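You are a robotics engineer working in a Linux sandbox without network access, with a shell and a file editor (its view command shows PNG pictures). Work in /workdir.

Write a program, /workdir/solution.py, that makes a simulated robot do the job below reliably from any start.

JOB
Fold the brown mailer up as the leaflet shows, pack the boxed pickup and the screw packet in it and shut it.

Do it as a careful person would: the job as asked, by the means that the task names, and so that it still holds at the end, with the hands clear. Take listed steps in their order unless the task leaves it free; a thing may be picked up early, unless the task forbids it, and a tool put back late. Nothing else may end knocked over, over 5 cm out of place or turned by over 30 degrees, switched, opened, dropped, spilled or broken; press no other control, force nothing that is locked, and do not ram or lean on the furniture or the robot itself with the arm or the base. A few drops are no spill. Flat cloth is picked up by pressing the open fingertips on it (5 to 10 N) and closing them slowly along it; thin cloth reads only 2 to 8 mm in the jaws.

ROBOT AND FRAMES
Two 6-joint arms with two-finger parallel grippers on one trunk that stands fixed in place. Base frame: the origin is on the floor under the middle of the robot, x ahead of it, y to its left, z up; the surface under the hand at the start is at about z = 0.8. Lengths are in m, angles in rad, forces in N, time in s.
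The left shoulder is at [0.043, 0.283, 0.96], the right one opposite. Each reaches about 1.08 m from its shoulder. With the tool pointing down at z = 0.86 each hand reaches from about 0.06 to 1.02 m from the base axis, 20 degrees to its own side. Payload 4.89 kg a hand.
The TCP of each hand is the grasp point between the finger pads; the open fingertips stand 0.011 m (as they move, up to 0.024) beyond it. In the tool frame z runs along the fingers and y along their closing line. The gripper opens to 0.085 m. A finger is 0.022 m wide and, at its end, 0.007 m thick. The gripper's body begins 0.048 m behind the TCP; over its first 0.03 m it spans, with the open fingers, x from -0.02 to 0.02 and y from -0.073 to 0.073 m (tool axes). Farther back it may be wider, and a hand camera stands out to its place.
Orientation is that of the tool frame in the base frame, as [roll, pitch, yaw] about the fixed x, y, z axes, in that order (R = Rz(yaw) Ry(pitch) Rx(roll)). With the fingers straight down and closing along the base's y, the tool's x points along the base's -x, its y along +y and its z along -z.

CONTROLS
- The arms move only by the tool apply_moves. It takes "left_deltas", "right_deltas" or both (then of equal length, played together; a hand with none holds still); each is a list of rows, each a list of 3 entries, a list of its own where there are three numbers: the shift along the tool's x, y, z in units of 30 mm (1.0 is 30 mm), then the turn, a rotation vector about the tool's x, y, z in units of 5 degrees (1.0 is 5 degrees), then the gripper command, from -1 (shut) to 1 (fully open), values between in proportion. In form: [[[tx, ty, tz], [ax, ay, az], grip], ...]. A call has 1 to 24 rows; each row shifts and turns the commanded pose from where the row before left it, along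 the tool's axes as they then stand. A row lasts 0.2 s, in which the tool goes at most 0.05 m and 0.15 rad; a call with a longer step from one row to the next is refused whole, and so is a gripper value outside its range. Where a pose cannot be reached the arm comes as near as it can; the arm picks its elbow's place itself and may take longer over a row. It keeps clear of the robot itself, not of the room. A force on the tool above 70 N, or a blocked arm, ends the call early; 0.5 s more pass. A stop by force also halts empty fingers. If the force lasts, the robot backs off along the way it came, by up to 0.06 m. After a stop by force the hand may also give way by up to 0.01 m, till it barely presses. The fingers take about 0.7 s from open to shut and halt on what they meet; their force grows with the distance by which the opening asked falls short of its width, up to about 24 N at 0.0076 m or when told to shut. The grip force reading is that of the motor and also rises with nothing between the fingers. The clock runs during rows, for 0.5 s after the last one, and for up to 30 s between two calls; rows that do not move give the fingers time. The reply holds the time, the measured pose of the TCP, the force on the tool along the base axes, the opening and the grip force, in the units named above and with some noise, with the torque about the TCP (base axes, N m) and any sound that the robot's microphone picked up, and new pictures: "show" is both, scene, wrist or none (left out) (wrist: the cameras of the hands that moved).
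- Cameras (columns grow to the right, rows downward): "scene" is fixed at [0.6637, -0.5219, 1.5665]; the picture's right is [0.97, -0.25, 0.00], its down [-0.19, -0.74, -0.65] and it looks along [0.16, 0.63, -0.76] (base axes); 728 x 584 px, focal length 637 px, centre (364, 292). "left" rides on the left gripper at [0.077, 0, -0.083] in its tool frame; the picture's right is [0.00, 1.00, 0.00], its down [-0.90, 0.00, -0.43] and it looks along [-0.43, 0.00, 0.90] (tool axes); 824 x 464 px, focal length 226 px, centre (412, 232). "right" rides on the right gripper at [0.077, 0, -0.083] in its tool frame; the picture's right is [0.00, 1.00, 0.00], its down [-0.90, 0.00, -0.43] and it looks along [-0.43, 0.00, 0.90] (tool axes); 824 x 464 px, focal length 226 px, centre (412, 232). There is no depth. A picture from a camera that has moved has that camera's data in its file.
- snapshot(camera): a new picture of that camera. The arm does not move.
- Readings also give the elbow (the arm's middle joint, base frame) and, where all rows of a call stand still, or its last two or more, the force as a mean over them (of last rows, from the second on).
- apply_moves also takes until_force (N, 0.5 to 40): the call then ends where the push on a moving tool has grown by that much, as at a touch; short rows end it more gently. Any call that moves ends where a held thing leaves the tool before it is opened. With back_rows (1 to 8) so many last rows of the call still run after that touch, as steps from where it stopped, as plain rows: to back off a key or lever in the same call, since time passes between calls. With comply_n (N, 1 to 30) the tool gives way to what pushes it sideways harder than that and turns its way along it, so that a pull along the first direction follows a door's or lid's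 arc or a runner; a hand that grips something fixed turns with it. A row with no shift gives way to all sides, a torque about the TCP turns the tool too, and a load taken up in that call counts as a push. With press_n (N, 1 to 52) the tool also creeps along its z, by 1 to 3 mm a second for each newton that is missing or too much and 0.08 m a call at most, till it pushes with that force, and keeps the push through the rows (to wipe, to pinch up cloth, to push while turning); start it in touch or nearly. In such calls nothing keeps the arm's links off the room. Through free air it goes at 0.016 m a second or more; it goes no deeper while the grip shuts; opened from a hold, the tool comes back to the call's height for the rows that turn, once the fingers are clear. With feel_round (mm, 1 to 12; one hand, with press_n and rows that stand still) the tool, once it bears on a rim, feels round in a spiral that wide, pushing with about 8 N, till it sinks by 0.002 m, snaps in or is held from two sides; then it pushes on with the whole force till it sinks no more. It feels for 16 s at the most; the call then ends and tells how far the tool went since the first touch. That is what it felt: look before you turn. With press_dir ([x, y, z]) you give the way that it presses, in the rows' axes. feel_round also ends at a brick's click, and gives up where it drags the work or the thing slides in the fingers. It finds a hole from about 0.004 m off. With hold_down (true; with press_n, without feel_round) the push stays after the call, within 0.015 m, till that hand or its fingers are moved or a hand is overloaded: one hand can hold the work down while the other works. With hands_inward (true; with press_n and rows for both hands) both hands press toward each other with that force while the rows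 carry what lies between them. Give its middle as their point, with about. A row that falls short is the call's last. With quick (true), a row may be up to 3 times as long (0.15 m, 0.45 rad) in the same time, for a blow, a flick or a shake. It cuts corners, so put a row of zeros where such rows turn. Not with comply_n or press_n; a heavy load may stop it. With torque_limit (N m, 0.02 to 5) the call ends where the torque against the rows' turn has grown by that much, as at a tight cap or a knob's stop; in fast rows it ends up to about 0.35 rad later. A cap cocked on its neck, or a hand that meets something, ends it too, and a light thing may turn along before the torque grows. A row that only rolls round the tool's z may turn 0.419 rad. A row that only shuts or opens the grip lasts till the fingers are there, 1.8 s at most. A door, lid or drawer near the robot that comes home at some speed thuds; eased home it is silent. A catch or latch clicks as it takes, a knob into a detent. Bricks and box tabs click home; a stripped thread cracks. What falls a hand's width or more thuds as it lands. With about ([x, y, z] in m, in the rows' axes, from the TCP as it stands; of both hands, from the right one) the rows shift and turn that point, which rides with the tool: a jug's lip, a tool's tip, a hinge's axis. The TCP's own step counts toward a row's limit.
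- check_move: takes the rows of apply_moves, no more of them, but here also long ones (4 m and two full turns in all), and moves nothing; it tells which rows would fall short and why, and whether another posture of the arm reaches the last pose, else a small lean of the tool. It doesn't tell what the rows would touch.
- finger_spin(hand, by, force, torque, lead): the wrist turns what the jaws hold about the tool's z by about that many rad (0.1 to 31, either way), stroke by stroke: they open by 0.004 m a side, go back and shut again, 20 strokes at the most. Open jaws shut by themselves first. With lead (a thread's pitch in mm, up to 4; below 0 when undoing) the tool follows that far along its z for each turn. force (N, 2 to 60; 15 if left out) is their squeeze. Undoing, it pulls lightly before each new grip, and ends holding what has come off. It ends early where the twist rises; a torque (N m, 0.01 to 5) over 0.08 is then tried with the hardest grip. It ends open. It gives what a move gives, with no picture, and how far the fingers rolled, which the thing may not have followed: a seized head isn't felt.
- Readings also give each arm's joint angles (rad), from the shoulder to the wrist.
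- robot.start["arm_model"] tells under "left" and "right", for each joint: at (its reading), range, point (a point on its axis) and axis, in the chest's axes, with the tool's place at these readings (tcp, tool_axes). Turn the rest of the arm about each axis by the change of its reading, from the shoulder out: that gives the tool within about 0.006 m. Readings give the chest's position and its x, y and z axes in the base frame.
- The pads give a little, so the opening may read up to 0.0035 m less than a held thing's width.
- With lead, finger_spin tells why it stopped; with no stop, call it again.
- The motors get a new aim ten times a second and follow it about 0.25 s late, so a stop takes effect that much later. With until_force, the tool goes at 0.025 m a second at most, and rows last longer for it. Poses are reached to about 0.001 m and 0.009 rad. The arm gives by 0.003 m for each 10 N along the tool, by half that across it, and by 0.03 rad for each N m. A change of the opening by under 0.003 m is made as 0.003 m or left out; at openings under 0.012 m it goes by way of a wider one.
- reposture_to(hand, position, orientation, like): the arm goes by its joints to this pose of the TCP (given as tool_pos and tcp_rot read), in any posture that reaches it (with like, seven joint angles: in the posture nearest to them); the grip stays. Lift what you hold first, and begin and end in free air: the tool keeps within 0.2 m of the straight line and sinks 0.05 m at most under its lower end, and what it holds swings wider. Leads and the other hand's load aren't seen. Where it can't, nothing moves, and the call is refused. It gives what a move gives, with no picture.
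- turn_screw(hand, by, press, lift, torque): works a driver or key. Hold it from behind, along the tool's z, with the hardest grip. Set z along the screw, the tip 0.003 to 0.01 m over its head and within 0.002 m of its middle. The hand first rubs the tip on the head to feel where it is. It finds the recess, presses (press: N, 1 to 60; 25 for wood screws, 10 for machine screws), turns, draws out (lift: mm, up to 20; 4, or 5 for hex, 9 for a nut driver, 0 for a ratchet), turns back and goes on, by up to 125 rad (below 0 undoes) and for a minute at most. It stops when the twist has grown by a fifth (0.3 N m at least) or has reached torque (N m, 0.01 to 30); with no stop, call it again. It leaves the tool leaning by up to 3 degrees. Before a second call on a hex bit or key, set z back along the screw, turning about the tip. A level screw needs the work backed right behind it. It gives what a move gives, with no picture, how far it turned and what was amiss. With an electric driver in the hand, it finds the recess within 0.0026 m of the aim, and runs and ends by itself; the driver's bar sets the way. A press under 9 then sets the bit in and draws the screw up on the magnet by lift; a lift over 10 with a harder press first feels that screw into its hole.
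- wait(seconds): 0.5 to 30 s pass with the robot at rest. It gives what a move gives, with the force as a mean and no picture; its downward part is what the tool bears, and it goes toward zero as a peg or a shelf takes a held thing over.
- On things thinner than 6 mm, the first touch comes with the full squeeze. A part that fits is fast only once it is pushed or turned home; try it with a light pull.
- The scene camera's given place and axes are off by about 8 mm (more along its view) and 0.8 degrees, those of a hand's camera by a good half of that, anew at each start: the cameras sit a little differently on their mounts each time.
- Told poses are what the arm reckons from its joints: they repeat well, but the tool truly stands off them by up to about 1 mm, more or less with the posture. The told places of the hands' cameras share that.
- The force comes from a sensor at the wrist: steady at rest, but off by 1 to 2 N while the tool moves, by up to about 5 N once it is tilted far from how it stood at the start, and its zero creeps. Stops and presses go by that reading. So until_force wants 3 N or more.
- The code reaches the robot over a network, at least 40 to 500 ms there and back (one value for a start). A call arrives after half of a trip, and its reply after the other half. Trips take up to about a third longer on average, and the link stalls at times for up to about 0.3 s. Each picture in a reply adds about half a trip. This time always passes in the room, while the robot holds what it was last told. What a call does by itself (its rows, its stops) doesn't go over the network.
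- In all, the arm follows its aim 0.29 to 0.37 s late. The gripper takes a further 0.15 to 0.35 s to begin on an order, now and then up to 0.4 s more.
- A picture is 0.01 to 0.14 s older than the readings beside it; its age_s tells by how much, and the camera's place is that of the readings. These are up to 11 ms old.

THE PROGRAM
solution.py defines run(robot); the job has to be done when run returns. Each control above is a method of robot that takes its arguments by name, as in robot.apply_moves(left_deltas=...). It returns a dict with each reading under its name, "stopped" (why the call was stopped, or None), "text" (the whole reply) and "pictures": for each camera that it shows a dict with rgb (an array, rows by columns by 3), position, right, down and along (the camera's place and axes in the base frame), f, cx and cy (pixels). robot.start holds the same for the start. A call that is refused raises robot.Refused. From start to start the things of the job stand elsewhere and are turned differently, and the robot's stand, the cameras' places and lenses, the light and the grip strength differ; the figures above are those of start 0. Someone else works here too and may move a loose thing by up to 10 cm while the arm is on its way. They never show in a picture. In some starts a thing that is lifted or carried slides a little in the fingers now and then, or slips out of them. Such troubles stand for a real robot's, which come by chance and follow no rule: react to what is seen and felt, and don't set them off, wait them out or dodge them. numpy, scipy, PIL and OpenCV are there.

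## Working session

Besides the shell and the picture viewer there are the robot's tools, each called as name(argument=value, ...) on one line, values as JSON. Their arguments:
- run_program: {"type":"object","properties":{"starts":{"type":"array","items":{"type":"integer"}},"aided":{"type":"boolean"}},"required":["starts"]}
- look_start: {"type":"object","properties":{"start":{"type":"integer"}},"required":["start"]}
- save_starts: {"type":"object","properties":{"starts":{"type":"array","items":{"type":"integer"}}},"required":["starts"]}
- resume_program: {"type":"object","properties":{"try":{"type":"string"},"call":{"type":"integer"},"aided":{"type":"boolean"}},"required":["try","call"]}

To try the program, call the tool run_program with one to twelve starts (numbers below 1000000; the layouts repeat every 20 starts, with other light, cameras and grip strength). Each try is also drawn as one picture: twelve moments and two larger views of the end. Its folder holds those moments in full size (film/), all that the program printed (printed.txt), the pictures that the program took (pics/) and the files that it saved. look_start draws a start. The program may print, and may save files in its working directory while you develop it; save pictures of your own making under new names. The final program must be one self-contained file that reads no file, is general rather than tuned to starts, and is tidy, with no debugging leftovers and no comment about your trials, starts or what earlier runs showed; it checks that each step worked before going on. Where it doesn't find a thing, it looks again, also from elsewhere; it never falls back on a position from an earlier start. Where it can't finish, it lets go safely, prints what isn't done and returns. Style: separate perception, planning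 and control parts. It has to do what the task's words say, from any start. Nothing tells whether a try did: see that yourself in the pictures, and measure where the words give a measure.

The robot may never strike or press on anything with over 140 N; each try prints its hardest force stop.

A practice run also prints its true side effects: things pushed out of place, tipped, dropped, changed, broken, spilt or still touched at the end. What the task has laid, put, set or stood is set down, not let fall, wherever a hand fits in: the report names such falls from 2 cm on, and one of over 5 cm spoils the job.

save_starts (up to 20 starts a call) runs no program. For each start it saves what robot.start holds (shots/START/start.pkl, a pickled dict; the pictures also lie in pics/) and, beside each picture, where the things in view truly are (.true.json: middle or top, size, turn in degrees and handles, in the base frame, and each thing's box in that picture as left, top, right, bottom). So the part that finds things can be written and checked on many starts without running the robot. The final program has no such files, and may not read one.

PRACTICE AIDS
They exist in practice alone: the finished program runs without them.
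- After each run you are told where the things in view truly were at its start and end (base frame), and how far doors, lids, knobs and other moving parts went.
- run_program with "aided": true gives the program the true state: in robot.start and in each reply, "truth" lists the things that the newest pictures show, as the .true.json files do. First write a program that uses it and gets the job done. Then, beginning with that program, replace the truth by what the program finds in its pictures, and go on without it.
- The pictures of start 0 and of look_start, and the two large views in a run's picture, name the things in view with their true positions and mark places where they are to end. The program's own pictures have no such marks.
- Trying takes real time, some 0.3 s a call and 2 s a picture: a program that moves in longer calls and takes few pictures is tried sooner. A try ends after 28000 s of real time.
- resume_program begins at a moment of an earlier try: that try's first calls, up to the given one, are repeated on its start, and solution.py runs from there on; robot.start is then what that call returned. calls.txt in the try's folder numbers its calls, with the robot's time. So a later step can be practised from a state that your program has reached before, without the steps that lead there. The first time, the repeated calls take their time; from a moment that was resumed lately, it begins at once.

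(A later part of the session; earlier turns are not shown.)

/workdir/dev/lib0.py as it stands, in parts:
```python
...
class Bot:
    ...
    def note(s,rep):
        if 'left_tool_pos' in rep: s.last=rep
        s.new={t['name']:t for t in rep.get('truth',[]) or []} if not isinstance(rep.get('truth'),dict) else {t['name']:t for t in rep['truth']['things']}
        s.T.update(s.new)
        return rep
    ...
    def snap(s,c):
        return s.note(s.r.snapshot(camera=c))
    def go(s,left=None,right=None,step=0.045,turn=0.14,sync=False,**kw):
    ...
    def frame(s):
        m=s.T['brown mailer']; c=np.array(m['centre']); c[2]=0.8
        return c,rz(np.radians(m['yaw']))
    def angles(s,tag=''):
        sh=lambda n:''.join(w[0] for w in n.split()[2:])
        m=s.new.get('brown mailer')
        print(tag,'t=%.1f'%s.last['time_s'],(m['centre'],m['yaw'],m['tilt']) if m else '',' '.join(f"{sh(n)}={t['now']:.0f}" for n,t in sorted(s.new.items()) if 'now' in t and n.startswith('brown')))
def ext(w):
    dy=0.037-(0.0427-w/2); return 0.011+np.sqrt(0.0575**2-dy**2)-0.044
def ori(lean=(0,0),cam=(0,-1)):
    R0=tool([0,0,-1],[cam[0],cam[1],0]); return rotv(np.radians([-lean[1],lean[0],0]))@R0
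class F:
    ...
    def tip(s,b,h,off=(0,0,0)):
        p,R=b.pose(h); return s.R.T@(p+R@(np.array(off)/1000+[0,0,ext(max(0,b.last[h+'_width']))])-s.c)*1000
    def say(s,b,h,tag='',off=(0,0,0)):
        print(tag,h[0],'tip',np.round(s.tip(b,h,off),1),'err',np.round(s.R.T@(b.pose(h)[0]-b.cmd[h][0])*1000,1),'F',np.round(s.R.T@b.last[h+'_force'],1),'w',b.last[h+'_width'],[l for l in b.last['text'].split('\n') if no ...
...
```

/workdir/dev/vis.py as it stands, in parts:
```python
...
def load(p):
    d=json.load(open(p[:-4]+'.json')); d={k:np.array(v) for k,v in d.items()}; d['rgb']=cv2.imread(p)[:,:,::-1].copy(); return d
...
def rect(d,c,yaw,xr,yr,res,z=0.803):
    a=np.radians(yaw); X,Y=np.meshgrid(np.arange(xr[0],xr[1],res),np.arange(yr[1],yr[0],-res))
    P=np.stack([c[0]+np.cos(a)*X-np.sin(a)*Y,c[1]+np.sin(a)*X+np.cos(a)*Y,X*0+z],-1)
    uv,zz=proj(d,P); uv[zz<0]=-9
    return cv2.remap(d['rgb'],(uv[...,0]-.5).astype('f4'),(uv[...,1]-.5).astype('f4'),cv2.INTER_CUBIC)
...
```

run_program(starts=[13], aided=true)

```text
start 13: the program ran to its end; ended at 26 s after 14 calls; force stops 1, the hardest at 70 N; side effects: order box is still touched; picture: runs/005_start13/film.png
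truly, at the start (base frame, m): brown mailer middle [0.629, -0.102, 0.801], turned -83.0 degrees; boxed pickup middle [0.871, 0.053, 0.809], turned -164.0 degrees; brown mailer inside top [0.633, -0.101, 0.803], turned -83.0 degrees; screw packet middle [0.763, -0.382, 0.808], turned -101.0 degrees; brown mailer right front ear middle [0.567, -0.215, 0.801], turned to -0.0 degrees (shut 90.0, open 0.0); brown mailer right inner wall middle [0.65, -0.283, 0.801], turned to -0.0 degrees (shut 90.0, open 0.0); brown mailer right wall top middle [0.647, -0.252, 0.801], turned to -0.0 degrees (shut 90.0, open 0.0); brown mailer right outer wall middle [0.643, -0.219, 0.801], turned to -0.0 degrees (shut 90.0, open 0.0); brown mailer front wall middle [0.554, -0.11, 0.801], turned to -0.0 degrees (shut 90.0, open 0.0); brown mailer right back ear middle [0.715, -0.197, 0.801], turned to 0.0 degrees (shut 90.0, open 0.0); felt polishing block middle [0.539, -0.557, 0.818], turned -104.0 degrees; brown mailer back wall middle [0.705, -0.093, 0.801], turned to -0.0 degrees (shut 90.0, open 0.0); brown mailer right lid wing middle [0.79, -0.182, 0.801], turned to 0.0 degrees (shut 90.0, open 0.0); brown mailer left front ear middle [0.543, -0.006, 0.801], turned to -0.0 degrees (shut 90.0, open 0.0); brown mailer left outer wall middle [0.616, 0.015, 0.801], turned to -0.0 degrees (shut 90.0, open 0.0); brown mailer lid middle [0.779, -0.084, 0.801], turned to -0.0 degrees (shut 90.0, open 0.0)
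truly, at the end (base frame, m): brown mailer middle [0.633, -0.102, 0.801], turned -83.0 degrees; boxed pickup middle [0.871, 0.053, 0.809], turned -164.0 degrees; brown mailer inside top [0.637, -0.101, 0.803], turned -83.0 degrees; screw packet middle [0.763, -0.382, 0.808], turned -101.0 degrees; brown mailer back wall middle [0.708, -0.093, 0.802], turned to 0.0 degrees (shut 90.0, open 0.0); brown mailer front wall middle [0.557, -0.11, 0.802], turned to 0.1 degrees (shut 90.0, open 0.0); brown mailer right back ear middle [0.719, -0.197, 0.802], turned to 0.0 degrees (shut 90.0, open 0.0); brown mailer right front ear middle [0.571, -0.215, 0.802], turned to 0.0 degrees (shut 90.0, open 0.0); brown mailer right outer wall middle [0.646, -0.219, 0.802], turned to 0.4 degrees (shut 90.0, open 0.0); brown mailer lid middle [0.782, -0.084, 0.802], turned to 0.1 degrees (shut 90.0, open 0.0); brown mailer right wall top middle [0.65, -0.252, 0.802], turned to -0.0 degrees (shut 90.0, open 0.0); brown mailer right lid wing middle [0.793, -0.182, 0.802], turned to 0.0 degrees (shut 90.0, open 0.0); brown mailer left back ear middle [0.694, 0.011, 0.802], turned to 0.0 degrees (shut 90.0, open 0.0); brown mailer left front ear middle [0.546, -0.006, 0.802], turned to 0.0 degrees (shut 90.0, open 0.0); brown mailer left outer wall middle [0.619, 0.016, 0.802], turned to 0.4 degrees (shut 90.0, open 0.0); brown mailer right inner wall middle [0.654, -0.283, 0.802], turned to -0.0 degrees (shut 90.0, open 0.0)
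truly, parts that move: brown mailer right front ear turns from 90 (shut) to 0 (open) degrees: -0 at the start, -0 to -0 on the way, 0 at the end; brown mailer right inner wall turns from 90 (shut) to 0 (open) degrees: -0 at the start, -0 to -0 on the way, -0 at the end; brown mailer right wall top turns from 90 (shut) to 0 (open) degrees: -0 at the start, -0 to -0 on the way, -0 at the end; brown mailer right outer wall turns from 90 (shut) to 0 (open) degrees: -0 at the start, -0 to 0.5 on the way, 0.4 at the end; brown mailer front wall turns from 90 (shut) to 0 (open) degrees: -0 at the start, -0 to 12.3 on the way, 0.1 at the end; brown mailer right back ear turns from 90 (shut) to 0 (open) degrees: 0 at the start, 0 to 0 on the way, 0 at the end; brown mailer back wall turns from 90 (shut) to 0 (open) degrees: -0 at the start, -0 to 2.7 on the way, 0 at the end; brown mailer right lid wing turns from 90 (shut) to 0 (open) degrees: 0 at the start, 0 to 0 on the way, 0 at the end
 l tip [28.9 35.1  5.4] err [-1.   0.1 -0.6] F [-1.1  0.3  0.6] w 0.0 []
 r tip [  29.3 -124.5    5.4] err [-0.8  0.5 -0.6] F [ 0.5 -0.5  0.8] w 0.0 []
hold l tip [28.8 35.3  2.5] err [-1.3  0.2  7.1] F [-4.7 -5.1 24.9] w 0.0 []
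 r tip [  30.1 -123.1   -0. ] err [ 0.  -0.1 -0.5] F [ 0.3 -0.5  0.8] w 0.0 []
press r tip [  29.7 -104.5   -0.2] err [-0.4 -0.9 -0.6] F [ 0.4 -6.5  1.7] w 0.0 []
lift r tip [  30.2 -102.     7. ] err [ 0.2 -0.9 -0.5] F [ 0.7 -0.5  0.8] w 0.0 []
 t=14.3 ([0.631, -0.102, 0.801], -83.0, 0) bw=0 fw=1 lbe=0 lfe=0 low=0 l=-0 rbe=0 rfe=0 riw=-0 rlw=0 row=0 rwt=-0
 r tip [  30.1 -123.7    0.5] err [ 0.  -0.8 -0. ] F [-0.1 -0.4  0.7] w 0.0 []
press r tip [  29.7 -103.1   -0.2] err [-0.3 -1.5 -0.6] F [ 0.5 -6.5  2.3] w 0.0 []
lift r tip [  29.8 -102.1    5.5] err [-0.1 -1.5 -1.9] F [ 0.5 -6.8 -0.4] w 0.0 []
 t=20.7 ([0.632, -0.102, 0.802], -83.0, 0) bw=0 fw=6 lbe=0 lfe=0 low=0 l=-0 rbe=0 rfe=0 riw=-0 rlw=0 row=0 rwt=-0
lift r tip [  29.8 -101.2   12.3] err [-0.2 -1.5 -2.1] F [ 1.9 -9.4 -1.2] w 0.0 []
 t=22.8 ([0.632, -0.102, 0.802], -83.0, 1) bw=1 fw=11 lbe=0 lfe=0 low=0 l=-0 rbe=0 rfe=0 riw=-0 rlw=0 row=0 rwt=-0
lift r tip [  30.  -100.1   19.3] err [ 0.  -1.5 -2.1] F [ 0.6 -6.4 -2.1] w 0.0 []
 t=25.0 ([0.632, -0.102, 0.804], -83.0, 3) bw=3 fw=12 lbe=0 lfe=0 low=0 l=-0 rbe=0 rfe=0 riw=-0 rlw=0 row=0 rwt=-0
STOP stopped in row 1 (left hand): the force on the tool passed its limit at 70 N (the readings
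free r tip [  30.2 -100.4   19.1] err [0. 0. 0.] F [ 0.3 -0.5 -0.1] w 0.0 ['stops so far: 1, the hardest at 70 N']
 t=25.8 ([0.633, -0.102, 0.801], -83.0, 0) bw=0 fw=0 lbe=0 lfe=0 low=0 l=0 rbe=0 rfe=0 riw=-0 rlw=0 row=0 rwt=-0
```

```bash
cd /workdir; cat > dev/e2.py <<'E'
def run(robot):
    b=Bot(robot); f=F(*b.frame())
    OL=ori((-25,0),(-1,0)); OR=ori(); oL=(11,0,0); X=30
    b.go(left=f((X,0,60),OL,off=oL),right=f((X,-125,60),OR))
    b.go(left=f((X,0,6),OL,off=oL),right=f((X,-125,6),OR))
    b.go(left=f((X,0,-6),OL,off=oL),step=0.003); f.say(b,'left','hold',off=oL)
    off=(-11,0,0); N=9
    b.go(right=f((X,-109,0.8),OR,off=off)); f.say(b,'right')
    b.go(right=[b.cmd['right']]*6,press_n=N,press_dir=[-1,0,0]); f.say(b,'right','press',off)
    for k in range(3):
        p,R=b.cmd['right']
        b.go(right=[(p+[0,0,0.001*i],R) for i in range(1,11)],press_n=N,press_dir=[-1,0,0],show='wrist'); f.say(b,'right','lift',off); f.say(b,'left','hold',off=oL); b.angles()
        N=7
    p,R=b.cmd['right']
    b.go(right=(p+f.R@[0,-0.025,0],R),show='wrist'); f.say(b,'right','free',off); b.angles()
    b.note(robot.wait(seconds=5)); b.snap('right'); b.angles();f.say(b,'left','hold',off=oL)
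    a0=b.T['brown mailer front wall']['now']
    if a0<4: return
    f=F(*b.frame())
    def arc(a,r,d=1.5):
        a=np.radians(a); return (X,-46.5-r*np.cos(a)-d*np.sin(a),1.5+r*np.sin(a)-d*np.cos(a))
    O2=ori((0,-25))
    for A in (45,60,75,90):
        b.go(right=[f((X,-115,20),O2,off=off),f((X,-112,1),O2,off=off)])
        b.go(right=[f(arc(a,45),O2,off=off) for a in np.linspace(max(1.5,a0-10),A,16)],show='wrist'); f.say(b,'right',str(A),off); b.angles()
        b.go(right=[f(arc(max(5,A-50),45),O2,off=off),f((X,-115,20),O2,off=off)],step=0.01,show='wrist'); f.say(b,'right','free',off); b.angles()
        a0=b.T['brown mailer front wall']['now']
    b.note(robot.wait(seconds=20)); b.snap('right'); b.angles()
E
sed -i "s/if 'now' in t and n.startswith('brown')/if 'now' in t and abs(t['now'])>0.5 and n.startswith('brown')/" dev/lib0.py
cat dev/lib0.py dev/e2.py > solution.py
```

```text
(no output)
```

run_program(starts=[13], aided=true)

```text
start 13: the program ran to its end; ended at 25 s after 11 calls; force stops 0; side effects: order box is still touched; picture: runs/006_start13/film.png
truly, at the start (base frame, m): brown mailer middle [0.629, -0.102, 0.801], turned -83.0 degrees; boxed pickup middle [0.871, 0.053, 0.809], turned -164.0 degrees; brown mailer inside top [0.633, -0.101, 0.803], turned -83.0 degrees; screw packet middle [0.763, -0.382, 0.808], turned -101.0 degrees; brown mailer right front ear middle [0.567, -0.215, 0.801], turned to -0.0 degrees (shut 90.0, open 0.0); brown mailer right inner wall middle [0.65, -0.283, 0.801], turned to -0.0 degrees (shut 90.0, open 0.0); brown mailer right wall top middle [0.647, -0.252, 0.801], turned to -0.0 degrees (shut 90.0, open 0.0); brown mailer right outer wall middle [0.643, -0.219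, 0.801], turned to -0.0 degrees (shut 90.0, open 0.0); brown mailer front wall middle [0.554, -0.11, 0.801], turned to -0.0 degrees (shut 90.0, open 0.0); brown mailer right back ear middle [0.715, -0.197, 0.801], turned to 0.0 degrees (shut 90.0, open 0.0); felt polishing block middle [0.539, -0.557, 0.818], turned -104.0 degrees; brown mailer back wall middle [0.705, -0.093, 0.801], turned to -0.0 degrees (shut 90.0, open 0.0); brown mailer right lid wing middle [0.79, -0.182, 0.801], turned to 0.0 degrees (shut 90.0, open 0.0); brown mailer left front ear middle [0.543, -0.006, 0.801], turned to -0.0 degrees (shut 90.0, open 0.0); brown mailer left outer wall middle [0.616, 0.015, 0.801], turned to -0.0 degrees (shut 90.0, open 0.0); brown mailer lid middle [0.779, -0.084, 0.801], turned to -0.0 degrees (shut 90.0, open 0.0)
truly, at the end (base frame, m): brown mailer middle [0.633, -0.102, 0.801], turned -83.0 degrees; boxed pickup middle [0.871, 0.053, 0.809], turned -164.0 degrees; brown mailer inside top [0.637, -0.101, 0.803], turned -83.0 degrees; screw packet middle [0.763, -0.382, 0.808], turned -101.0 degrees; brown mailer front wall middle [0.557, -0.11, 0.802], turned to 1.1 degrees (shut 90.0, open 0.0); brown mailer back wall middle [0.708, -0.093, 0.801], turned to 0.0 degrees (shut 90.0, open 0.0); brown mailer right outer wall middle [0.646, -0.219, 0.802], turned to 0.0 degrees (shut 90.0, open 0.0); brown mailer right front ear middle [0.571, -0.215, 0.802], turned to 0.0 degrees (shut 90.0, open 0.0); brown mailer right back ear middle [0.719, -0.197, 0.802], turned to 0.0 degrees (shut 90.0, open 0.0); brown mailer right wall top middle [0.65, -0.251, 0.802], turned to -0.0 degrees (shut 90.0, open 0.0); brown mailer left front ear middle [0.546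, -0.006, 0.802], turned to 0.0 degrees (shut 90.0, open 0.0); brown mailer left outer wall middle [0.619, 0.016, 0.802], turned to 0.0 degrees (shut 90.0, open 0.0); brown mailer left back ear middle [0.694, 0.011, 0.802], turned to 0.0 degrees (shut 90.0, open 0.0); brown mailer right inner wall middle [0.654, -0.283, 0.802], turned to -0.0 degrees (shut 90.0, open 0.0); brown mailer lid middle [0.782, -0.084, 0.801], turned to -0.0 degrees (shut 90.0, open 0.0); brown mailer right lid wing middle [0.793, -0.181, 0.802], turned to 0.0 degrees (shut 90.0, open 0.0)
truly, parts that move: brown mailer right front ear turns from 90 (shut) to 0 (open) degrees: -0 at the start, -0 to -0 on the way, 0 at the end; brown mailer right inner wall turns from 90 (shut) to 0 (open) degrees: -0 at the start, -0 to -0 on the way, -0 at the end; brown mailer right wall top turns from 90 (shut) to 0 (open) degrees: -0 at the start, -0 to -0 on the way, -0 at the end; brown mailer right outer wall turns from 90 (shut) to 0 (open) degrees: -0 at the start, -0 to -0 on the way, 0 at the end; brown mailer front wall turns from 90 (shut) to 0 (open) degrees: -0 at the start, -0 to 1.1 on the way, 1.1 at the end; brown mailer right back ear turns from 90 (shut) to 0 (open) degrees: 0 at the start, 0 to 0 on the way, 0 at the end; brown mailer back wall turns from 90 (shut) to 0 (open) degrees: -0 at the start, -0 to -0 on the way, 0 at the end; brown mailer right lid wing turns from 90 (shut) to 0 (open) degrees: 0 at the start, 0 to 0 on the way, 0 at the end
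hold l tip [29.4 -0.   2.3] err [-0.6 -0.   8.3] F [-3.5 -3.2 18.1] w 0.0 []
 r tip [  29.8 -119.7    0.6] err [-0.2  0.3 -0.2] F [ 0.2 -0.   0.4] w 0.0 []
press r tip [  29.7 -103.2   -0.2] err [-0.3 -1.3 -0.9] F [ 0.5 -7.3  2.8] w 0.0 []
lift r tip [ 29.5 -94.9  10.5] err [-0.5 -1.4 -0.3] F [-0.2 -1.2  0.7] w 0.0 []
hold l tip [29.2  1.9  2.3] err [-0.8  1.8  8.3] F [-3.2  1.2 16.9] w 0.0 []
 t=12.9 ([0.633, -0.101, 0.801], -83.0, 0) fw=1
lift r tip [ 30.  -79.3  19.8] err [ 0.  -1.1 -1. ] F [-0.3 -1.3  0.1] w 0.0 []
hold l tip [29.2  1.9  2.3] err [-0.8  1.8  8.3] F [-3.1  1.1 16.9] w 0.0 []
 t=15.7 ([0.633, -0.102, 0.801], -83.0, 0) fw=1
lift r tip [ 29.2 -69.8  30. ] err [-0.8 -1.  -0.8] F [ 0.8 -0.6  0.9] w 0.0 []
hold l tip [29.2  1.9  2.3] err [-0.8  1.8  8.3] F [-3.1  1.1 16.7] w 0.0 []
 t=18.5 ([0.633, -0.102, 0.801], -83.0, 0) fw=1
free r tip [ 29.5 -93.8  30.5] err [-0.5 -0.2 -0.3] F [ 0.4 -0.5  0.6] w 0.0 []
 t=19.5 ([0.633, -0.102, 0.801], -83.0, 0) fw=1
 t=25.1 ([0.633, -0.102, 0.801], -83.0, 0) fw=1
hold l tip [29.2  1.9  2.3] err [-0.8  1.8  8.3] F [-2.8  0.9 16.8] w 0.0 []
```

```bash
cd /workdir; cat $(ls -d runs/* | tail -1)/printed.txt | head -20
```

```text
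hold l tip [29.4 -0.   2.3] err [-0.6 -0.   8.3] F [-3.5 -3.2 18.1] w 0.0 []
 r tip [  29.8 -119.7    0.6] err [-0.2  0.3 -0.2] F [ 0.2 -0.   0.4] w 0.0 []
press r tip [  29.7 -103.2   -0.2] err [-0.3 -1.3 -0.9] F [ 0.5 -7.3  2.8] w 0.0 []
lift r tip [ 29.5 -94.9  10.5] err [-0.5 -1.4 -0.3] F [-0.2 -1.2  0.7] w 0.0 []
hold l tip [29.2  1.9  2.3] err [-0.8  1.8  8.3] F [-3.2  1.2 16.9] w 0.0 []
 t=12.9 ([0.633, -0.101, 0.801], -83.0, 0) fw=1
lift r tip [ 30.  -79.3  19.8] err [ 0.  -1.1 -1. ] F [-0.3 -1.3  0.1] w 0.0 []
hold l tip [29.2  1.9  2.3] err [-0.8  1.8  8.3] F [-3.1  1.1 16.9] w 0.0 []
 t=15.7 ([0.633, -0.102, 0.801], -83.0, 0) fw=1
lift r tip [ 29.2 -69.8  30. ] err [-0.8 -1.  -0.8] F [ 0.8 -0.6  0.9] w 0.0 []
hold l tip [29.2  1.9  2.3] err [-0.8  1.8  8.3] F [-3.1  1.1 16.7] w 0.0 []
 t=18.5 ([0.633, -0.102, 0.801], -83.0, 0) fw=1
free r tip [ 29.5 -93.8  30.5] err [-0.5 -0.2 -0.3] F [ 0.4 -0.5  0.6] w 0.0 []
 t=19.5 ([0.633, -0.102, 0.801], -83.0, 0) fw=1
 t=25.1 ([0.633, -0.102, 0.801], -83.0, 0) fw=1
hold l tip [29.2  1.9  2.3] err [-0.8  1.8  8.3] F [-2.8  0.9 16.8] w 0.0 []
```

```bash
cd /workdir; cat > dev/e2.py <<'E'
def run(robot):
    b=Bot(robot); f=F(*b.frame())
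    OL=ori((-30,0),(-1,0)); oL=(11,0,0); X=30
    W=40; OR=ori((0,-8),(1,0)); off=(0,W/2,0)   # tool y = -mailer y
    print(OR)
    b.go(left=f((X-15,5,60),OL,off=oL),right=f((X,-110,60),OR,W,off))
    b.go(left=f((X-15,5,6),OL,off=oL),right=f((X,-110,6),OR,W,off))
    b.go(left=f((X-15,5,-10),OL,off=oL),step=0.003); f.say(b,'left','hold',off=oL)
    N=9
    def arc(a,r,d=1.5,y0=-46.5):
        a=np.radians(a); return (X,y0-r*np.cos(a)-d*np.sin(a),1.5+r*np.sin(a)-d*np.cos(a))
    for t in range(3):
        b.go(right=[f((X,-110,10),OR,W,off),f((X,-109,1.4),OR,W,off)]); f.say(b,'right','',off)
        b.go(right=[b.cmd['right']]*6,press_n=N,press_dir=list(OR.T@[0,1,0])); f.say(b,'right','press',off)
        y0=f.tip(b,'right',off)[1]+59+1.35
        b.go(right=[f(arc(a,58.5,0,y0),ori((0,-8-a*0.4),(1,0)),W,off) for a in (7,15,23,31,40)],show='wrist'); f.say(b,'right','lift',off); f.say(b,'left','hold',off=oL); b.angles()
        a0=b.T['brown mailer front wall']['now']
        p,R=b.cmd['right']
        b.go(right=(p+f.R@[0,-0.02,0.01],R),show='wrist'); f.say(b,'right','free',off); b.angles()
        if a0>20: break
    b.note(robot.wait(seconds=5)); b.snap('right'); b.angles();f.say(b,'left','hold',off=oL)
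    a0=b.T['brown mailer front wall']['now']
    if a0<4: return
    f=F(*b.frame())
    O2=ori((0,-25),(1,0)); W=60; off=(0,W/2,0)
    for A in (45,60,75,90):
        b.go(right=[f((X,-115,20),O2,W,off),f((X,-112,4),O2,W,off)])
        b.go(right=[f(arc(a,45),O2,W,off) for a in np.linspace(max(5,a0-10),A,16)],show='wrist'); f.say(b,'right',str(A),off); b.angles()
        b.go(right=[f(arc(max(5,A-50),45),O2,W,off),f((X,-115,40),O2,W,off)],step=0.01,show='wrist'); f.say(b,'right','free',off); b.angles()
        a0=b.T['brown mailer front wall']['now']
    b.note(robot.wait(seconds=20)); b.snap('right'); b.angles()
E
cat dev/lib0.py dev/e2.py > solution.py
```

```text
(no output)
```

run_program(starts=[13], aided=true)

```text
start 13: the program ran to its end; ended at 31 s after 17 calls; force stops 0; side effects: order box is still touched; picture: runs/007_start13/film.png
truly, at the start (base frame, m): brown mailer middle [0.629, -0.102, 0.801], turned -83.0 degrees; boxed pickup middle [0.871, 0.053, 0.809], turned -164.0 degrees; brown mailer inside top [0.633, -0.101, 0.803], turned -83.0 degrees; screw packet middle [0.763, -0.382, 0.808], turned -101.0 degrees; brown mailer right front ear middle [0.567, -0.215, 0.801], turned to -0.0 degrees (shut 90.0, open 0.0); brown mailer right inner wall middle [0.65, -0.283, 0.801], turned to -0.0 degrees (shut 90.0, open 0.0); brown mailer right wall top middle [0.647, -0.252, 0.801], turned to -0.0 degrees (shut 90.0, open 0.0); brown mailer right outer wall middle [0.643, -0.219, 0.801], turned to -0.0 degrees (shut 90.0, open 0.0); brown mailer front wall middle [0.554, -0.11, 0.801], turned to -0.0 degrees (shut 90.0, open 0.0); brown mailer right back ear middle [0.715, -0.197, 0.801], turned to 0.0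 degrees (shut 90.0, open 0.0); felt polishing block middle [0.539, -0.557, 0.818], turned -104.0 degrees; brown mailer back wall middle [0.705, -0.093, 0.801], turned to -0.0 degrees (shut 90.0, open 0.0); brown mailer right lid wing middle [0.79, -0.182, 0.801], turned to 0.0 degrees (shut 90.0, open 0.0); brown mailer left front ear middle [0.543, -0.006, 0.801], turned to -0.0 degrees (shut 90.0, open 0.0); brown mailer left outer wall middle [0.616, 0.015, 0.801], turned to -0.0 degrees (shut 90.0, open 0.0); brown mailer lid middle [0.779, -0.084, 0.801], turned to -0.0 degrees (shut 90.0, open 0.0)
truly, at the end (base frame, m): brown mailer middle [0.63, -0.102, 0.801], turned -83.0 degrees; boxed pickup middle [0.871, 0.053, 0.809], turned -164.0 degrees; brown mailer inside top [0.634, -0.101, 0.803], turned -83.0 degrees; screw packet middle [0.763, -0.382, 0.808], turned -101.0 degrees; brown mailer back wall middle [0.705, -0.093, 0.801], turned to 0.0 degrees (shut 90.0, open 0.0); brown mailer front wall middle [0.554, -0.111, 0.801], turned to 0.0 degrees (shut 90.0, open 0.0); brown mailer right outer wall middle [0.643, -0.219, 0.801], turned to 0.0 degrees (shut 90.0, open 0.0); brown mailer right front ear middle [0.568, -0.215, 0.802], turned to 0.0 degrees (shut 90.0, open 0.0); brown mailer right back ear middle [0.716, -0.198, 0.801], turned to 0.0 degrees (shut 90.0, open 0.0); brown mailer left outer wall middle [0.616, 0.015, 0.801], turned to 0.0 degrees (shut 90.0, open 0.0); brown mailer left back ear middle [0.691, 0.011, 0.802], turned to 0.0 degrees (shut 90.0, open 0.0); brown mailer right wall top middle [0.647, -0.252, 0.802], turned to -0.0 degrees (shut 90.0, open 0.0); brown mailer left front ear middle [0.543, -0.006, 0.802], turned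 to 0.0 degrees (shut 90.0, open 0.0); brown mailer lid middle [0.779, -0.084, 0.801], turned to -0.0 degrees (shut 90.0, open 0.0); brown mailer left wall top middle [0.612, 0.048, 0.802], turned to -0.0 degrees (shut 90.0, open 0.0); brown mailer right lid wing middle [0.79, -0.182, 0.801], turned to 0.0 degrees (shut 90.0, open 0.0)
truly, parts that move: brown mailer right front ear turns from 90 (shut) to 0 (open) degrees: -0 at the start, -0 to -0 on the way, 0 at the end; brown mailer right inner wall turns from 90 (shut) to 0 (open) degrees: -0 at the start, -0 to -0 on the way, -0 at the end; brown mailer right wall top turns from 90 (shut) to 0 (open) degrees: -0 at the start, -0 to -0 on the way, -0 at the end; brown mailer right outer wall turns from 90 (shut) to 0 (open) degrees: -0 at the start, -0 to -0 on the way, 0 at the end; brown mailer front wall turns from 90 (shut) to 0 (open) degrees: -0 at the start, -0 to -0 on the way, 0 at the end; brown mailer right back ear turns from 90 (shut) to 0 (open) degrees: 0 at the start, 0 to 0 on the way, 0 at the end; brown mailer back wall turns from 90 (shut) to 0 (open) degrees: -0 at the start, -0 to -0 on the way, 0 at the end; brown mailer right lid wing turns from 90 (shut) to 0 (open) degrees: 0 at the start, 0 to 0 on the way, 0 at the end
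[[ 1.      0.      0.    ]
 [ 0.     -0.9903  0.1392]
 [ 0.     -0.1392 -0.9903]]
hold l tip [14.9  4.9  2.2] err [-0.2 -0.1 12.2] F [-3.5 -4.4 23.7] w 0.0 []
 r tip [  30.  -109.     1.4] err [-0.1 -0.1  0. ] F [ 0.4 -0.   0.5] w 0.0401 []
press r tip [  29.2 -101.     3.3] err [-0.9 -1.5  1.8] F [-0.6 -3.7  4.6] w 0.0403 []
lift r tip [ 29.7 -86.4  39.6] err [-0.2 -1.1  0.5] F [ 0.3 -0.9 -0.1] w 0.0401 []
hold l tip [14.9  5.   2.2] err [-0.2 -0.1 12.2] F [-3.3 -4.2 23.7] w 0.0 []
 t=12.2 ([0.629, -0.102, 0.801], -83.0, 0) 
free r tip [  29.5 -105.9   49.2] err [-0.5 -0.6  0.1] F [ 0.5 -0.9 -0.1] w 0.0401 []
 t=13.1 ([0.629, -0.102, 0.801], -83.0, 0) 
 r tip [  29.2 -110.2    2.1] err [-0.8 -1.2  0.7] F [ 0.8 -0.2  1. ] w 0.0401 []
press r tip [  29.6 -101.3    3. ] err [-0.5 -1.5  1.5] F [ 1.4 -3.   4.4] w 0.0403 []
lift r tip [ 29.5 -87.1  39.3] err [-0.5 -1.4  0.2] F [ 1.2 -1.4  0.4] w 0.0401 []
hold l tip [15.   5.1  2.2] err [-0.1 -0.1 12.2] F [-3.2 -3.9 23.6] w 0.0 []
 t=18.1 ([0.629, -0.102, 0.801], -83.0, 0) 
free r tip [  29.3 -106.8   49.1] err [-0.7 -1.1  0. ] F [ 0.7 -0.6  0.1] w 0.0401 []
 t=19.1 ([0.629, -0.102, 0.801], -83.0, 0) 
 r tip [  28.9 -109.7    1.5] err [-1.2 -0.7  0. ] F [0.2 0.2 1.1] w 0.0401 []
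press r tip [  29.  -100.5    3.2] err [-1.1 -1.5  1.7] F [ 0.6 -2.9  4.2] w 0.0403 []
lift r tip [ 29.1 -86.6  39.5] err [-1.  -1.6  0.3] F [ 0.5 -1.3  0.1] w 0.0401 []
hold l tip [15.1  5.2  2.2] err [-0.1  0.  12.2] F [-3.2 -3.6 23.4] w 0.0 []
 t=24.1 ([0.629, -0.102, 0.801], -83.0, 0) 
free r tip [  29.7 -107.    49.3] err [-0.4 -2.   0.2] F [ 0.8 -0.6 -0.9] w 0.0401 []
 t=25.1 ([0.629, -0.102, 0.801], -83.0, 0) 
 t=30.6 ([0.63, -0.102, 0.801], -83.0, 0) 
hold l tip [15.1  5.2  2.2] err [-0.1  0.  12.2] F [-3.1 -3.6 23.6] w 0.0 []
```

```bash
cd /workdir; cat $(ls -d runs/* | tail -1)/printed.txt | head -20
```

```text
[[ 1.      0.      0.    ]
 [ 0.     -0.9903  0.1392]
 [ 0.     -0.1392 -0.9903]]
hold l tip [14.9  4.9  2.2] err [-0.2 -0.1 12.2] F [-3.5 -4.4 23.7] w 0.0 []
 r tip [  30.  -109.     1.4] err [-0.1 -0.1  0. ] F [ 0.4 -0.   0.5] w 0.0401 []
press r tip [  29.2 -101.     3.3] err [-0.9 -1.5  1.8] F [-0.6 -3.7  4.6] w 0.0403 []
lift r tip [ 29.7 -86.4  39.6] err [-0.2 -1.1  0.5] F [ 0.3 -0.9 -0.1] w 0.0401 []
hold l tip [14.9  5.   2.2] err [-0.2 -0.1 12.2] F [-3.3 -4.2 23.7] w 0.0 []
 t=12.2 ([0.629, -0.102, 0.801], -83.0, 0) 
free r tip [  29.5 -105.9   49.2] err [-0.5 -0.6  0.1] F [ 0.5 -0.9 -0.1] w 0.0401 []
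 t=13.1 ([0.629, -0.102, 0.801], -83.0, 0) 
 r tip [  29.2 -110.2    2.1] err [-0.8 -1.2  0.7] F [ 0.8 -0.2  1. ] w 0.0401 []
press r tip [  29.6 -101.3    3. ] err [-0.5 -1.5  1.5] F [ 1.4 -3.   4.4] w 0.0403 []
lift r tip [ 29.5 -87.1  39.3] err [-0.5 -1.4  0.2] F [ 1.2 -1.4  0.4] w 0.0401 []
hold l tip [15.   5.1  2.2] err [-0.1 -0.1 12.2] F [-3.2 -3.9 23.6] w 0.0 []
 t=18.1 ([0.629, -0.102, 0.801], -83.0, 0) 
free r tip [  29.3 -106.8   49.1] err [-0.7 -1.1  0. ] F [ 0.7 -0.6  0.1] w 0.0401 []
 t=19.1 ([0.629, -0.102, 0.801], -83.0, 0) 
 r tip [  28.9 -109.7    1.5] err [-1.2 -0.7  0. ] F [0.2 0.2 1.1] w 0.0401 []
press r tip [  29.  -100.5    3.2] err [-1.1 -1.5  1.7] F [ 0.6 -2.9  4.2] w 0.0403 []
```

```bash
cd /workdir; cat > dev/e2.py <<'E'
def run(robot):
    b=Bot(robot); f=F(*b.frame())
    OL=ori((-25,0),(-1,0)); oL=(11,0,0)
    b.go(left=f((-20,0,60),OL,40,off=oL))
    b.go(left=f((-20,0,6),OL,40,off=oL))
    b.go(left=f((-20,0,-10),OL,40,off=oL),step=0.003); f.say(b,'left','hold',off=oL)
    def trial(name,h0,u,L,OR,off,N,angs,r2,O2,off2):
        h0=np.array(h0,float); u=np.array(u,float); up=np.array([0,0,1.])
        def arc(a,r,d=1.5):
            a=np.radians(a); return h0+u*(r*np.cos(a)+d*np.sin(a))+up*(1.5+r*np.sin(a)-d*np.cos(a))
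        for t in range(3):
            b.go(right=[f(h0+u*(L+8)+up*150,OR,0,off),f(h0+u*(L+8)+up*5,OR,0,off)])
            b.go(right=f(h0+u*(L+4),OR,0,off)); f.say(b,'right',name,off)
            b.go(right=[b.cmd['right']]*7,press_n=N+t,press_dir=list(OR.T@-u)); f.say(b,'right','press',off)
            r=(f.tip(b,'right',off)-h0)@u-0.15*N-0.5
            b.go(right=[f(arc(a,r-a*0.02),OR,0,off) for a in np.linspace(0,40,9)[1:]],show='wrist'); f.say(b,'right','lift',off); b.angles()
            a0=b.T['brown mailer '+name]['now']
            p,R=b.cmd['right']
            b.go(right=(p+f.R@(u*L*0.0003+up*0.01),R),show='both'); b.angles('free')
            if a0>20: break
        else: return
        for A in angs:
            a0=b.T['brown mailer '+name]['now']
            b.go(right=[f(arc(a0+10,L+25),O2,0,off2),f(arc(0,L+20)+up*10,O2,0,off2)])
            b.go(right=[f(arc(a,r2),O2,0,off2) for a in np.linspace(max(4,a0-12),A,12)],show='both'); f.say(b,'right',str(A),off2); b.angles()
            b.go(right=[f(arc(a,r2),O2,0,off2) for a in np.linspace(A,max(8,A-55),6)]+[f(arc(max(8,A-55),L+30),O2,0,off2)],show='both'); b.angles('free')
        b.note(robot.wait(seconds=20)); b.snap('right'); b.angles('later')
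        p,R=b.cmd['right']; b.go(right=([p[0],p[1],1.08],R))
    trial('right outer wall',(88,25,0),(1,0,0),123.5,ori(cam=(1,0)),(-11,0,0),4,(60,90),110,ori((35,0),(1,0)),(-11,0,0))
    trial('front wall',(35,-46.5,0),(0,-1,0),59,ori(),(-11,0,0),5,(60,90),48,ori((0,-20)),(-11,0,0))
E
cat dev/lib0.py dev/e2.py > solution.py
```

```text
(no output)
```

run_program(starts=[13], aided=true)

```text
start 13: the program ran to its end; ended at 63 s after 33 calls; force stops 0; side effects: order box is still touched; picture: runs/008_start13/film.png
truly, at the start (base frame, m): brown mailer middle [0.629, -0.102, 0.801], turned -83.0 degrees; boxed pickup middle [0.871, 0.053, 0.809], turned -164.0 degrees; brown mailer inside top [0.633, -0.101, 0.803], turned -83.0 degrees; screw packet middle [0.763, -0.382, 0.808], turned -101.0 degrees; brown mailer right front ear middle [0.567, -0.215, 0.801], turned to -0.0 degrees (shut 90.0, open 0.0); brown mailer right inner wall middle [0.65, -0.283, 0.801], turned to -0.0 degrees (shut 90.0, open 0.0); brown mailer right wall top middle [0.647, -0.252, 0.801], turned to -0.0 degrees (shut 90.0, open 0.0); brown mailer right outer wall middle [0.643, -0.219, 0.801], turned to -0.0 degrees (shut 90.0, open 0.0); brown mailer front wall middle [0.554, -0.11, 0.801], turned to -0.0 degrees (shut 90.0, open 0.0); brown mailer right back ear middle [0.715, -0.197, 0.801], turned to 0.0 degrees (shut 90.0, open 0.0); felt polishing block middle [0.539, -0.557, 0.818], turned -104.0 degrees; brown mailer back wall middle [0.705, -0.093, 0.801], turned to -0.0 degrees (shut 90.0, open 0.0); brown mailer right lid wing middle [0.79, -0.182, 0.801], turned to 0.0 degrees (shut 90.0, open 0.0); brown mailer left front ear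 middle [0.543, -0.006, 0.801], turned to -0.0 degrees (shut 90.0, open 0.0); brown mailer left outer wall middle [0.616, 0.015, 0.801], turned to -0.0 degrees (shut 90.0, open 0.0); brown mailer lid middle [0.779, -0.084, 0.801], turned to -0.0 degrees (shut 90.0, open 0.0)
truly, at the end (base frame, m): brown mailer middle [0.63, -0.102, 0.801], turned -83.0 degrees; boxed pickup middle [0.871, 0.053, 0.809], turned -164.0 degrees; brown mailer inside top [0.634, -0.102, 0.803], turned -83.0 degrees; screw packet middle [0.763, -0.382, 0.808], turned -101.0 degrees; brown mailer back wall middle [0.705, -0.093, 0.801], turned to 0.0 degrees (shut 90.0, open 0.0); brown mailer front wall middle [0.555, -0.111, 0.801], turned to 0.0 degrees (shut 90.0, open 0.0); brown mailer left outer wall middle [0.616, 0.015, 0.801], turned to 0.0 degrees (shut 90.0, open 0.0); brown mailer right front ear middle [0.568, -0.215, 0.802], turned to 0.0 degrees (shut 90.0, open 0.0); brown mailer left back ear middle [0.692, 0.011, 0.801], turned to 0.0 degrees (shut 90.0, open 0.0); brown mailer left front ear middle [0.544, -0.006, 0.801], turned to 0.0 degrees (shut 90.0, open 0.0); brown mailer left wall top middle [0.612, 0.048, 0.802], turned to -0.0 degrees (shut 90.0, open 0.0); brown mailer right outer wall middle [0.643, -0.219, 0.801], turned to -0.0 degrees (shut 90.0, open 0.0); brown mailer right back ear middle [0.716, -0.198, 0.802], turned to 0.0 degrees (shut 90.0, open 0.0); brown mailer lid middle [0.779, -0.085, 0.801], turned to -0.0 degrees (shut 90.0, open 0.0); brown mailer left inner wall middle [0.609, 0.08, 0.802], turned to -0.0 degrees (shut 90.0, open 0.0); brown mailer left lid wing middle [0.767, 0.013, 0.801], turned to 0.0 degrees (shut 90.0, open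 0.0)
truly, parts that move: brown mailer right front ear turns from 90 (shut) to 0 (open) degrees: -0 at the start, -0 to -0 on the way, 0 at the end; brown mailer right inner wall turns from 90 (shut) to 0 (open) degrees: -0 at the start, -0.1 to 0.7 on the way, 0.7 at the end; brown mailer right wall top turns from 90 (shut) to 0 (open) degrees: -0 at the start, -0.1 to 0.6 on the way, 0.6 at the end; brown mailer right outer wall turns from 90 (shut) to 0 (open) degrees: -0 at the start, -0 to 0.2 on the way, -0 at the end; brown mailer front wall turns from 90 (shut) to 0 (open) degrees: -0 at the start, -0 to -0 on the way, 0 at the end; brown mailer right back ear turns from 90 (shut) to 0 (open) degrees: 0 at the start, 0 to 0 on the way, 0 at the end; brown mailer back wall turns from 90 (shut) to 0 (open) degrees: -0 at the start, -0 to -0 on the way, 0 at the end; brown mailer right lid wing turns from 90 (shut) to 0 (open) degrees: 0 at the start, 0 to 0 on the way, 0 at the end
hold l tip [-20.3   0.9   2.2] err [-0.4  0.8 12. ] F [-4.  -4.1 26.5] w 0.0415 []
right outer wall r tip [215.3  25.1  -0.1] err [-0.2  0.  -0.1] F [ 0.2 -0.2  0.5] w 0.0 []
press r tip [211.1  25.4   0.4] err [0.6 0.2 0.4] F [ 5.  -0.7  0.6] w 0.0 []
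lift r tip [181.   25.8  78.1] err [-0.7  0.7 -0.2] F [ 0.4 -1.6  0.1] w 0.0 []
 t=17.9 ([0.629, -0.102, 0.801], -83.0, 0) 
free t=18.9 ([0.629, -0.102, 0.801], -83.0, 0) 
right outer wall r tip [214.7  25.6  -0.3] err [-0.8  0.5 -0.3] F [ 1.  -1.4  2. ] w 0.0 []
press r tip [211.1  26.   -0.4] err [ 0.8  0.8 -0.4] F [1.3 0.5 2.1] w 0.0 []
lift r tip [182.3  25.5  77.2] err [ 0.5  0.4 -1.1] F [ 0.9 -0.2  0.1] w 0.0 []
 t=26.3 ([0.629, -0.102, 0.801], -83.0, 0) riw=1 rwt=1
free t=27.3 ([0.629, -0.102, 0.801], -83.0, 0) riw=1 rwt=1
right outer wall r tip [216.2  25.7  -0.4] err [ 0.7  0.6 -0.4] F [ 1.5 -0.3  3.2] w 0.0 []
press r tip [212.   26.1  -0. ] err [ 0.9  1.  -0. ] F [ 1.3 -1.2  2.3] w 0.0 []
lift r tip [182.8  25.8  78.1] err [ 0.3  0.7 -0.8] F [ 0.2 -0.6  0.8] w 0.0 []
 t=34.7 ([0.63, -0.102, 0.801], -83.0, 0) riw=1 rwt=1
free t=35.6 ([0.63, -0.102, 0.801], -83.0, 0) riw=1 rwt=1
front wall r tip [  35.9 -108.9   -0.3] err [ 1.   0.6 -0.3] F [-0.3 -1.9  2.9] w 0.0 []
press r tip [  35.7 -105.9   -0.2] err [ 0.7 -0.7 -0.2] F [ 1.3 -2.   2.2] w 0.0 []
lift r tip [ 35.3 -92.2  35.8] err [ 0.3 -0.8 -1.4] F [ 1.1 -0.   0.1] w 0.0 []
 t=45.0 ([0.63, -0.102, 0.801], -83.0, 0) rwt=1
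free t=46.1 ([0.63, -0.102, 0.801], -83.0, 0) 
front wall r tip [  35.4 -110.6   -0.3] err [ 0.4 -1.1 -0.3] F [-0.3 -2.4  2.6] w 0.0 []
press r tip [  35.5 -107.    -0.2] err [ 0.6 -0.9 -0.2] F [-0.3 -3.   4.5] w 0.0 []
lift r tip [ 35.6 -93.8  36.4] err [ 0.7 -1.6 -1.5] F [ 0.6 -1.  -0.1] w 0.0 []
 t=53.9 ([0.63, -0.102, 0.801], -83.0, 0) rwt=1
free t=54.9 ([0.63, -0.102, 0.801], -83.0, 0) 
front wall r tip [  35.6 -111.    -0.1] err [ 0.6 -1.5 -0.1] F [ 0.7 -2.4  3.6] w 0.0 []
press r tip [  35.6 -106.8   -0.2] err [ 0.6 -1.1 -0.2] F [ 0.4 -1.9  5.4] w 0.0 []
lift r tip [ 35.4 -93.1  36.2] err [ 0.5 -1.  -1.6] F [ 0.4 -0.6  0.7] w 0.0 []
 t=62.4 ([0.63, -0.102, 0.801], -83.0, 0) rwt=1
free t=63.4 ([0.63, -0.102, 0.801], -83.0, 0)
```

```bash
cd /workdir; cat $(ls -d runs/* | tail -1)/printed.txt | head -c -1400
```

```text
hold l tip [-20.3   0.9   2.2] err [-0.4  0.8 12. ] F [-4.  -4.1 26.5] w 0.0415 []
right outer wall r tip [215.3  25.1  -0.1] err [-0.2  0.  -0.1] F [ 0.2 -0.2  0.5] w 0.0 []
press r tip [211.1  25.4   0.4] err [0.6 0.2 0.4] F [ 5.  -0.7  0.6] w 0.0 []
lift r tip [181.   25.8  78.1] err [-0.7  0.7 -0.2] F [ 0.4 -1.6  0.1] w 0.0 []
 t=17.9 ([0.629, -0.102, 0.801], -83.0, 0) 
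free t=18.9 ([0.629, -0.102, 0.801], -83.0, 0) 
right outer wall r tip [214.7  25.6  -0.3] err [-0.8  0.5 -0.3] F [ 1.  -1.4  2. ] w 0.0 []
press r tip [211.1  26.   -0.4] err [ 0.8  0.8 -0.4] F [1.3 0.5 2.1] w 0.0 []
lift r tip [182.3  25.5  77.2] err [ 0.5  0.4 -1.1] F [ 0.9 -0.2  0.1] w 0.0 []
 t=26.3 ([0.629, -0.102, 0.801], -83.0, 0) riw=1 rwt=1
free t=27.3 ([0.629, -0.102, 0.801], -83.0, 0) riw=1 rwt=1
right out
```

```bash
cd /workdir
python3 - <<'E'
import sys; sys.path.insert(0,'dev')
from vis import *
out=[]
for s,c,yaw,cam in((13,[0.539,-0.557],-14,'scene'),(1,[0.577,-0.468],-1,'scene'),(13,[0.539,-0.557],-14,'right'),(0,[0.766,-0.42],8,'left')):
    d=load(f'shots/{s}/pics/000_{cam}.png'); res=0.0016
    I=rect(d,c,yaw-90,(-1.1,.3),(-.45,.55),res,0.8)[:,:,::-1].copy(); I=(255*(I/255.)**.7).astype('u1')
    for x in range(-10,3):
        u=int((x/10+1.1)/res); cv2.putText(I,str(x),(u,12),0,.4,(255,255,0),1)
        for y in range(-4,6):
            v=int((.55-y/10)/res); cv2.circle(I,(u,v),1,(255,255,0),-1); cv2.putText(I,str(y),(0,v),0,.4,(255,255,0),1)
    out.append(I)
cv2.imwrite('view/s.jpg',np.vstack([np.hstack(out[:2]),np.hstack(out[2:])]))
E
```

```text
(no output)
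```

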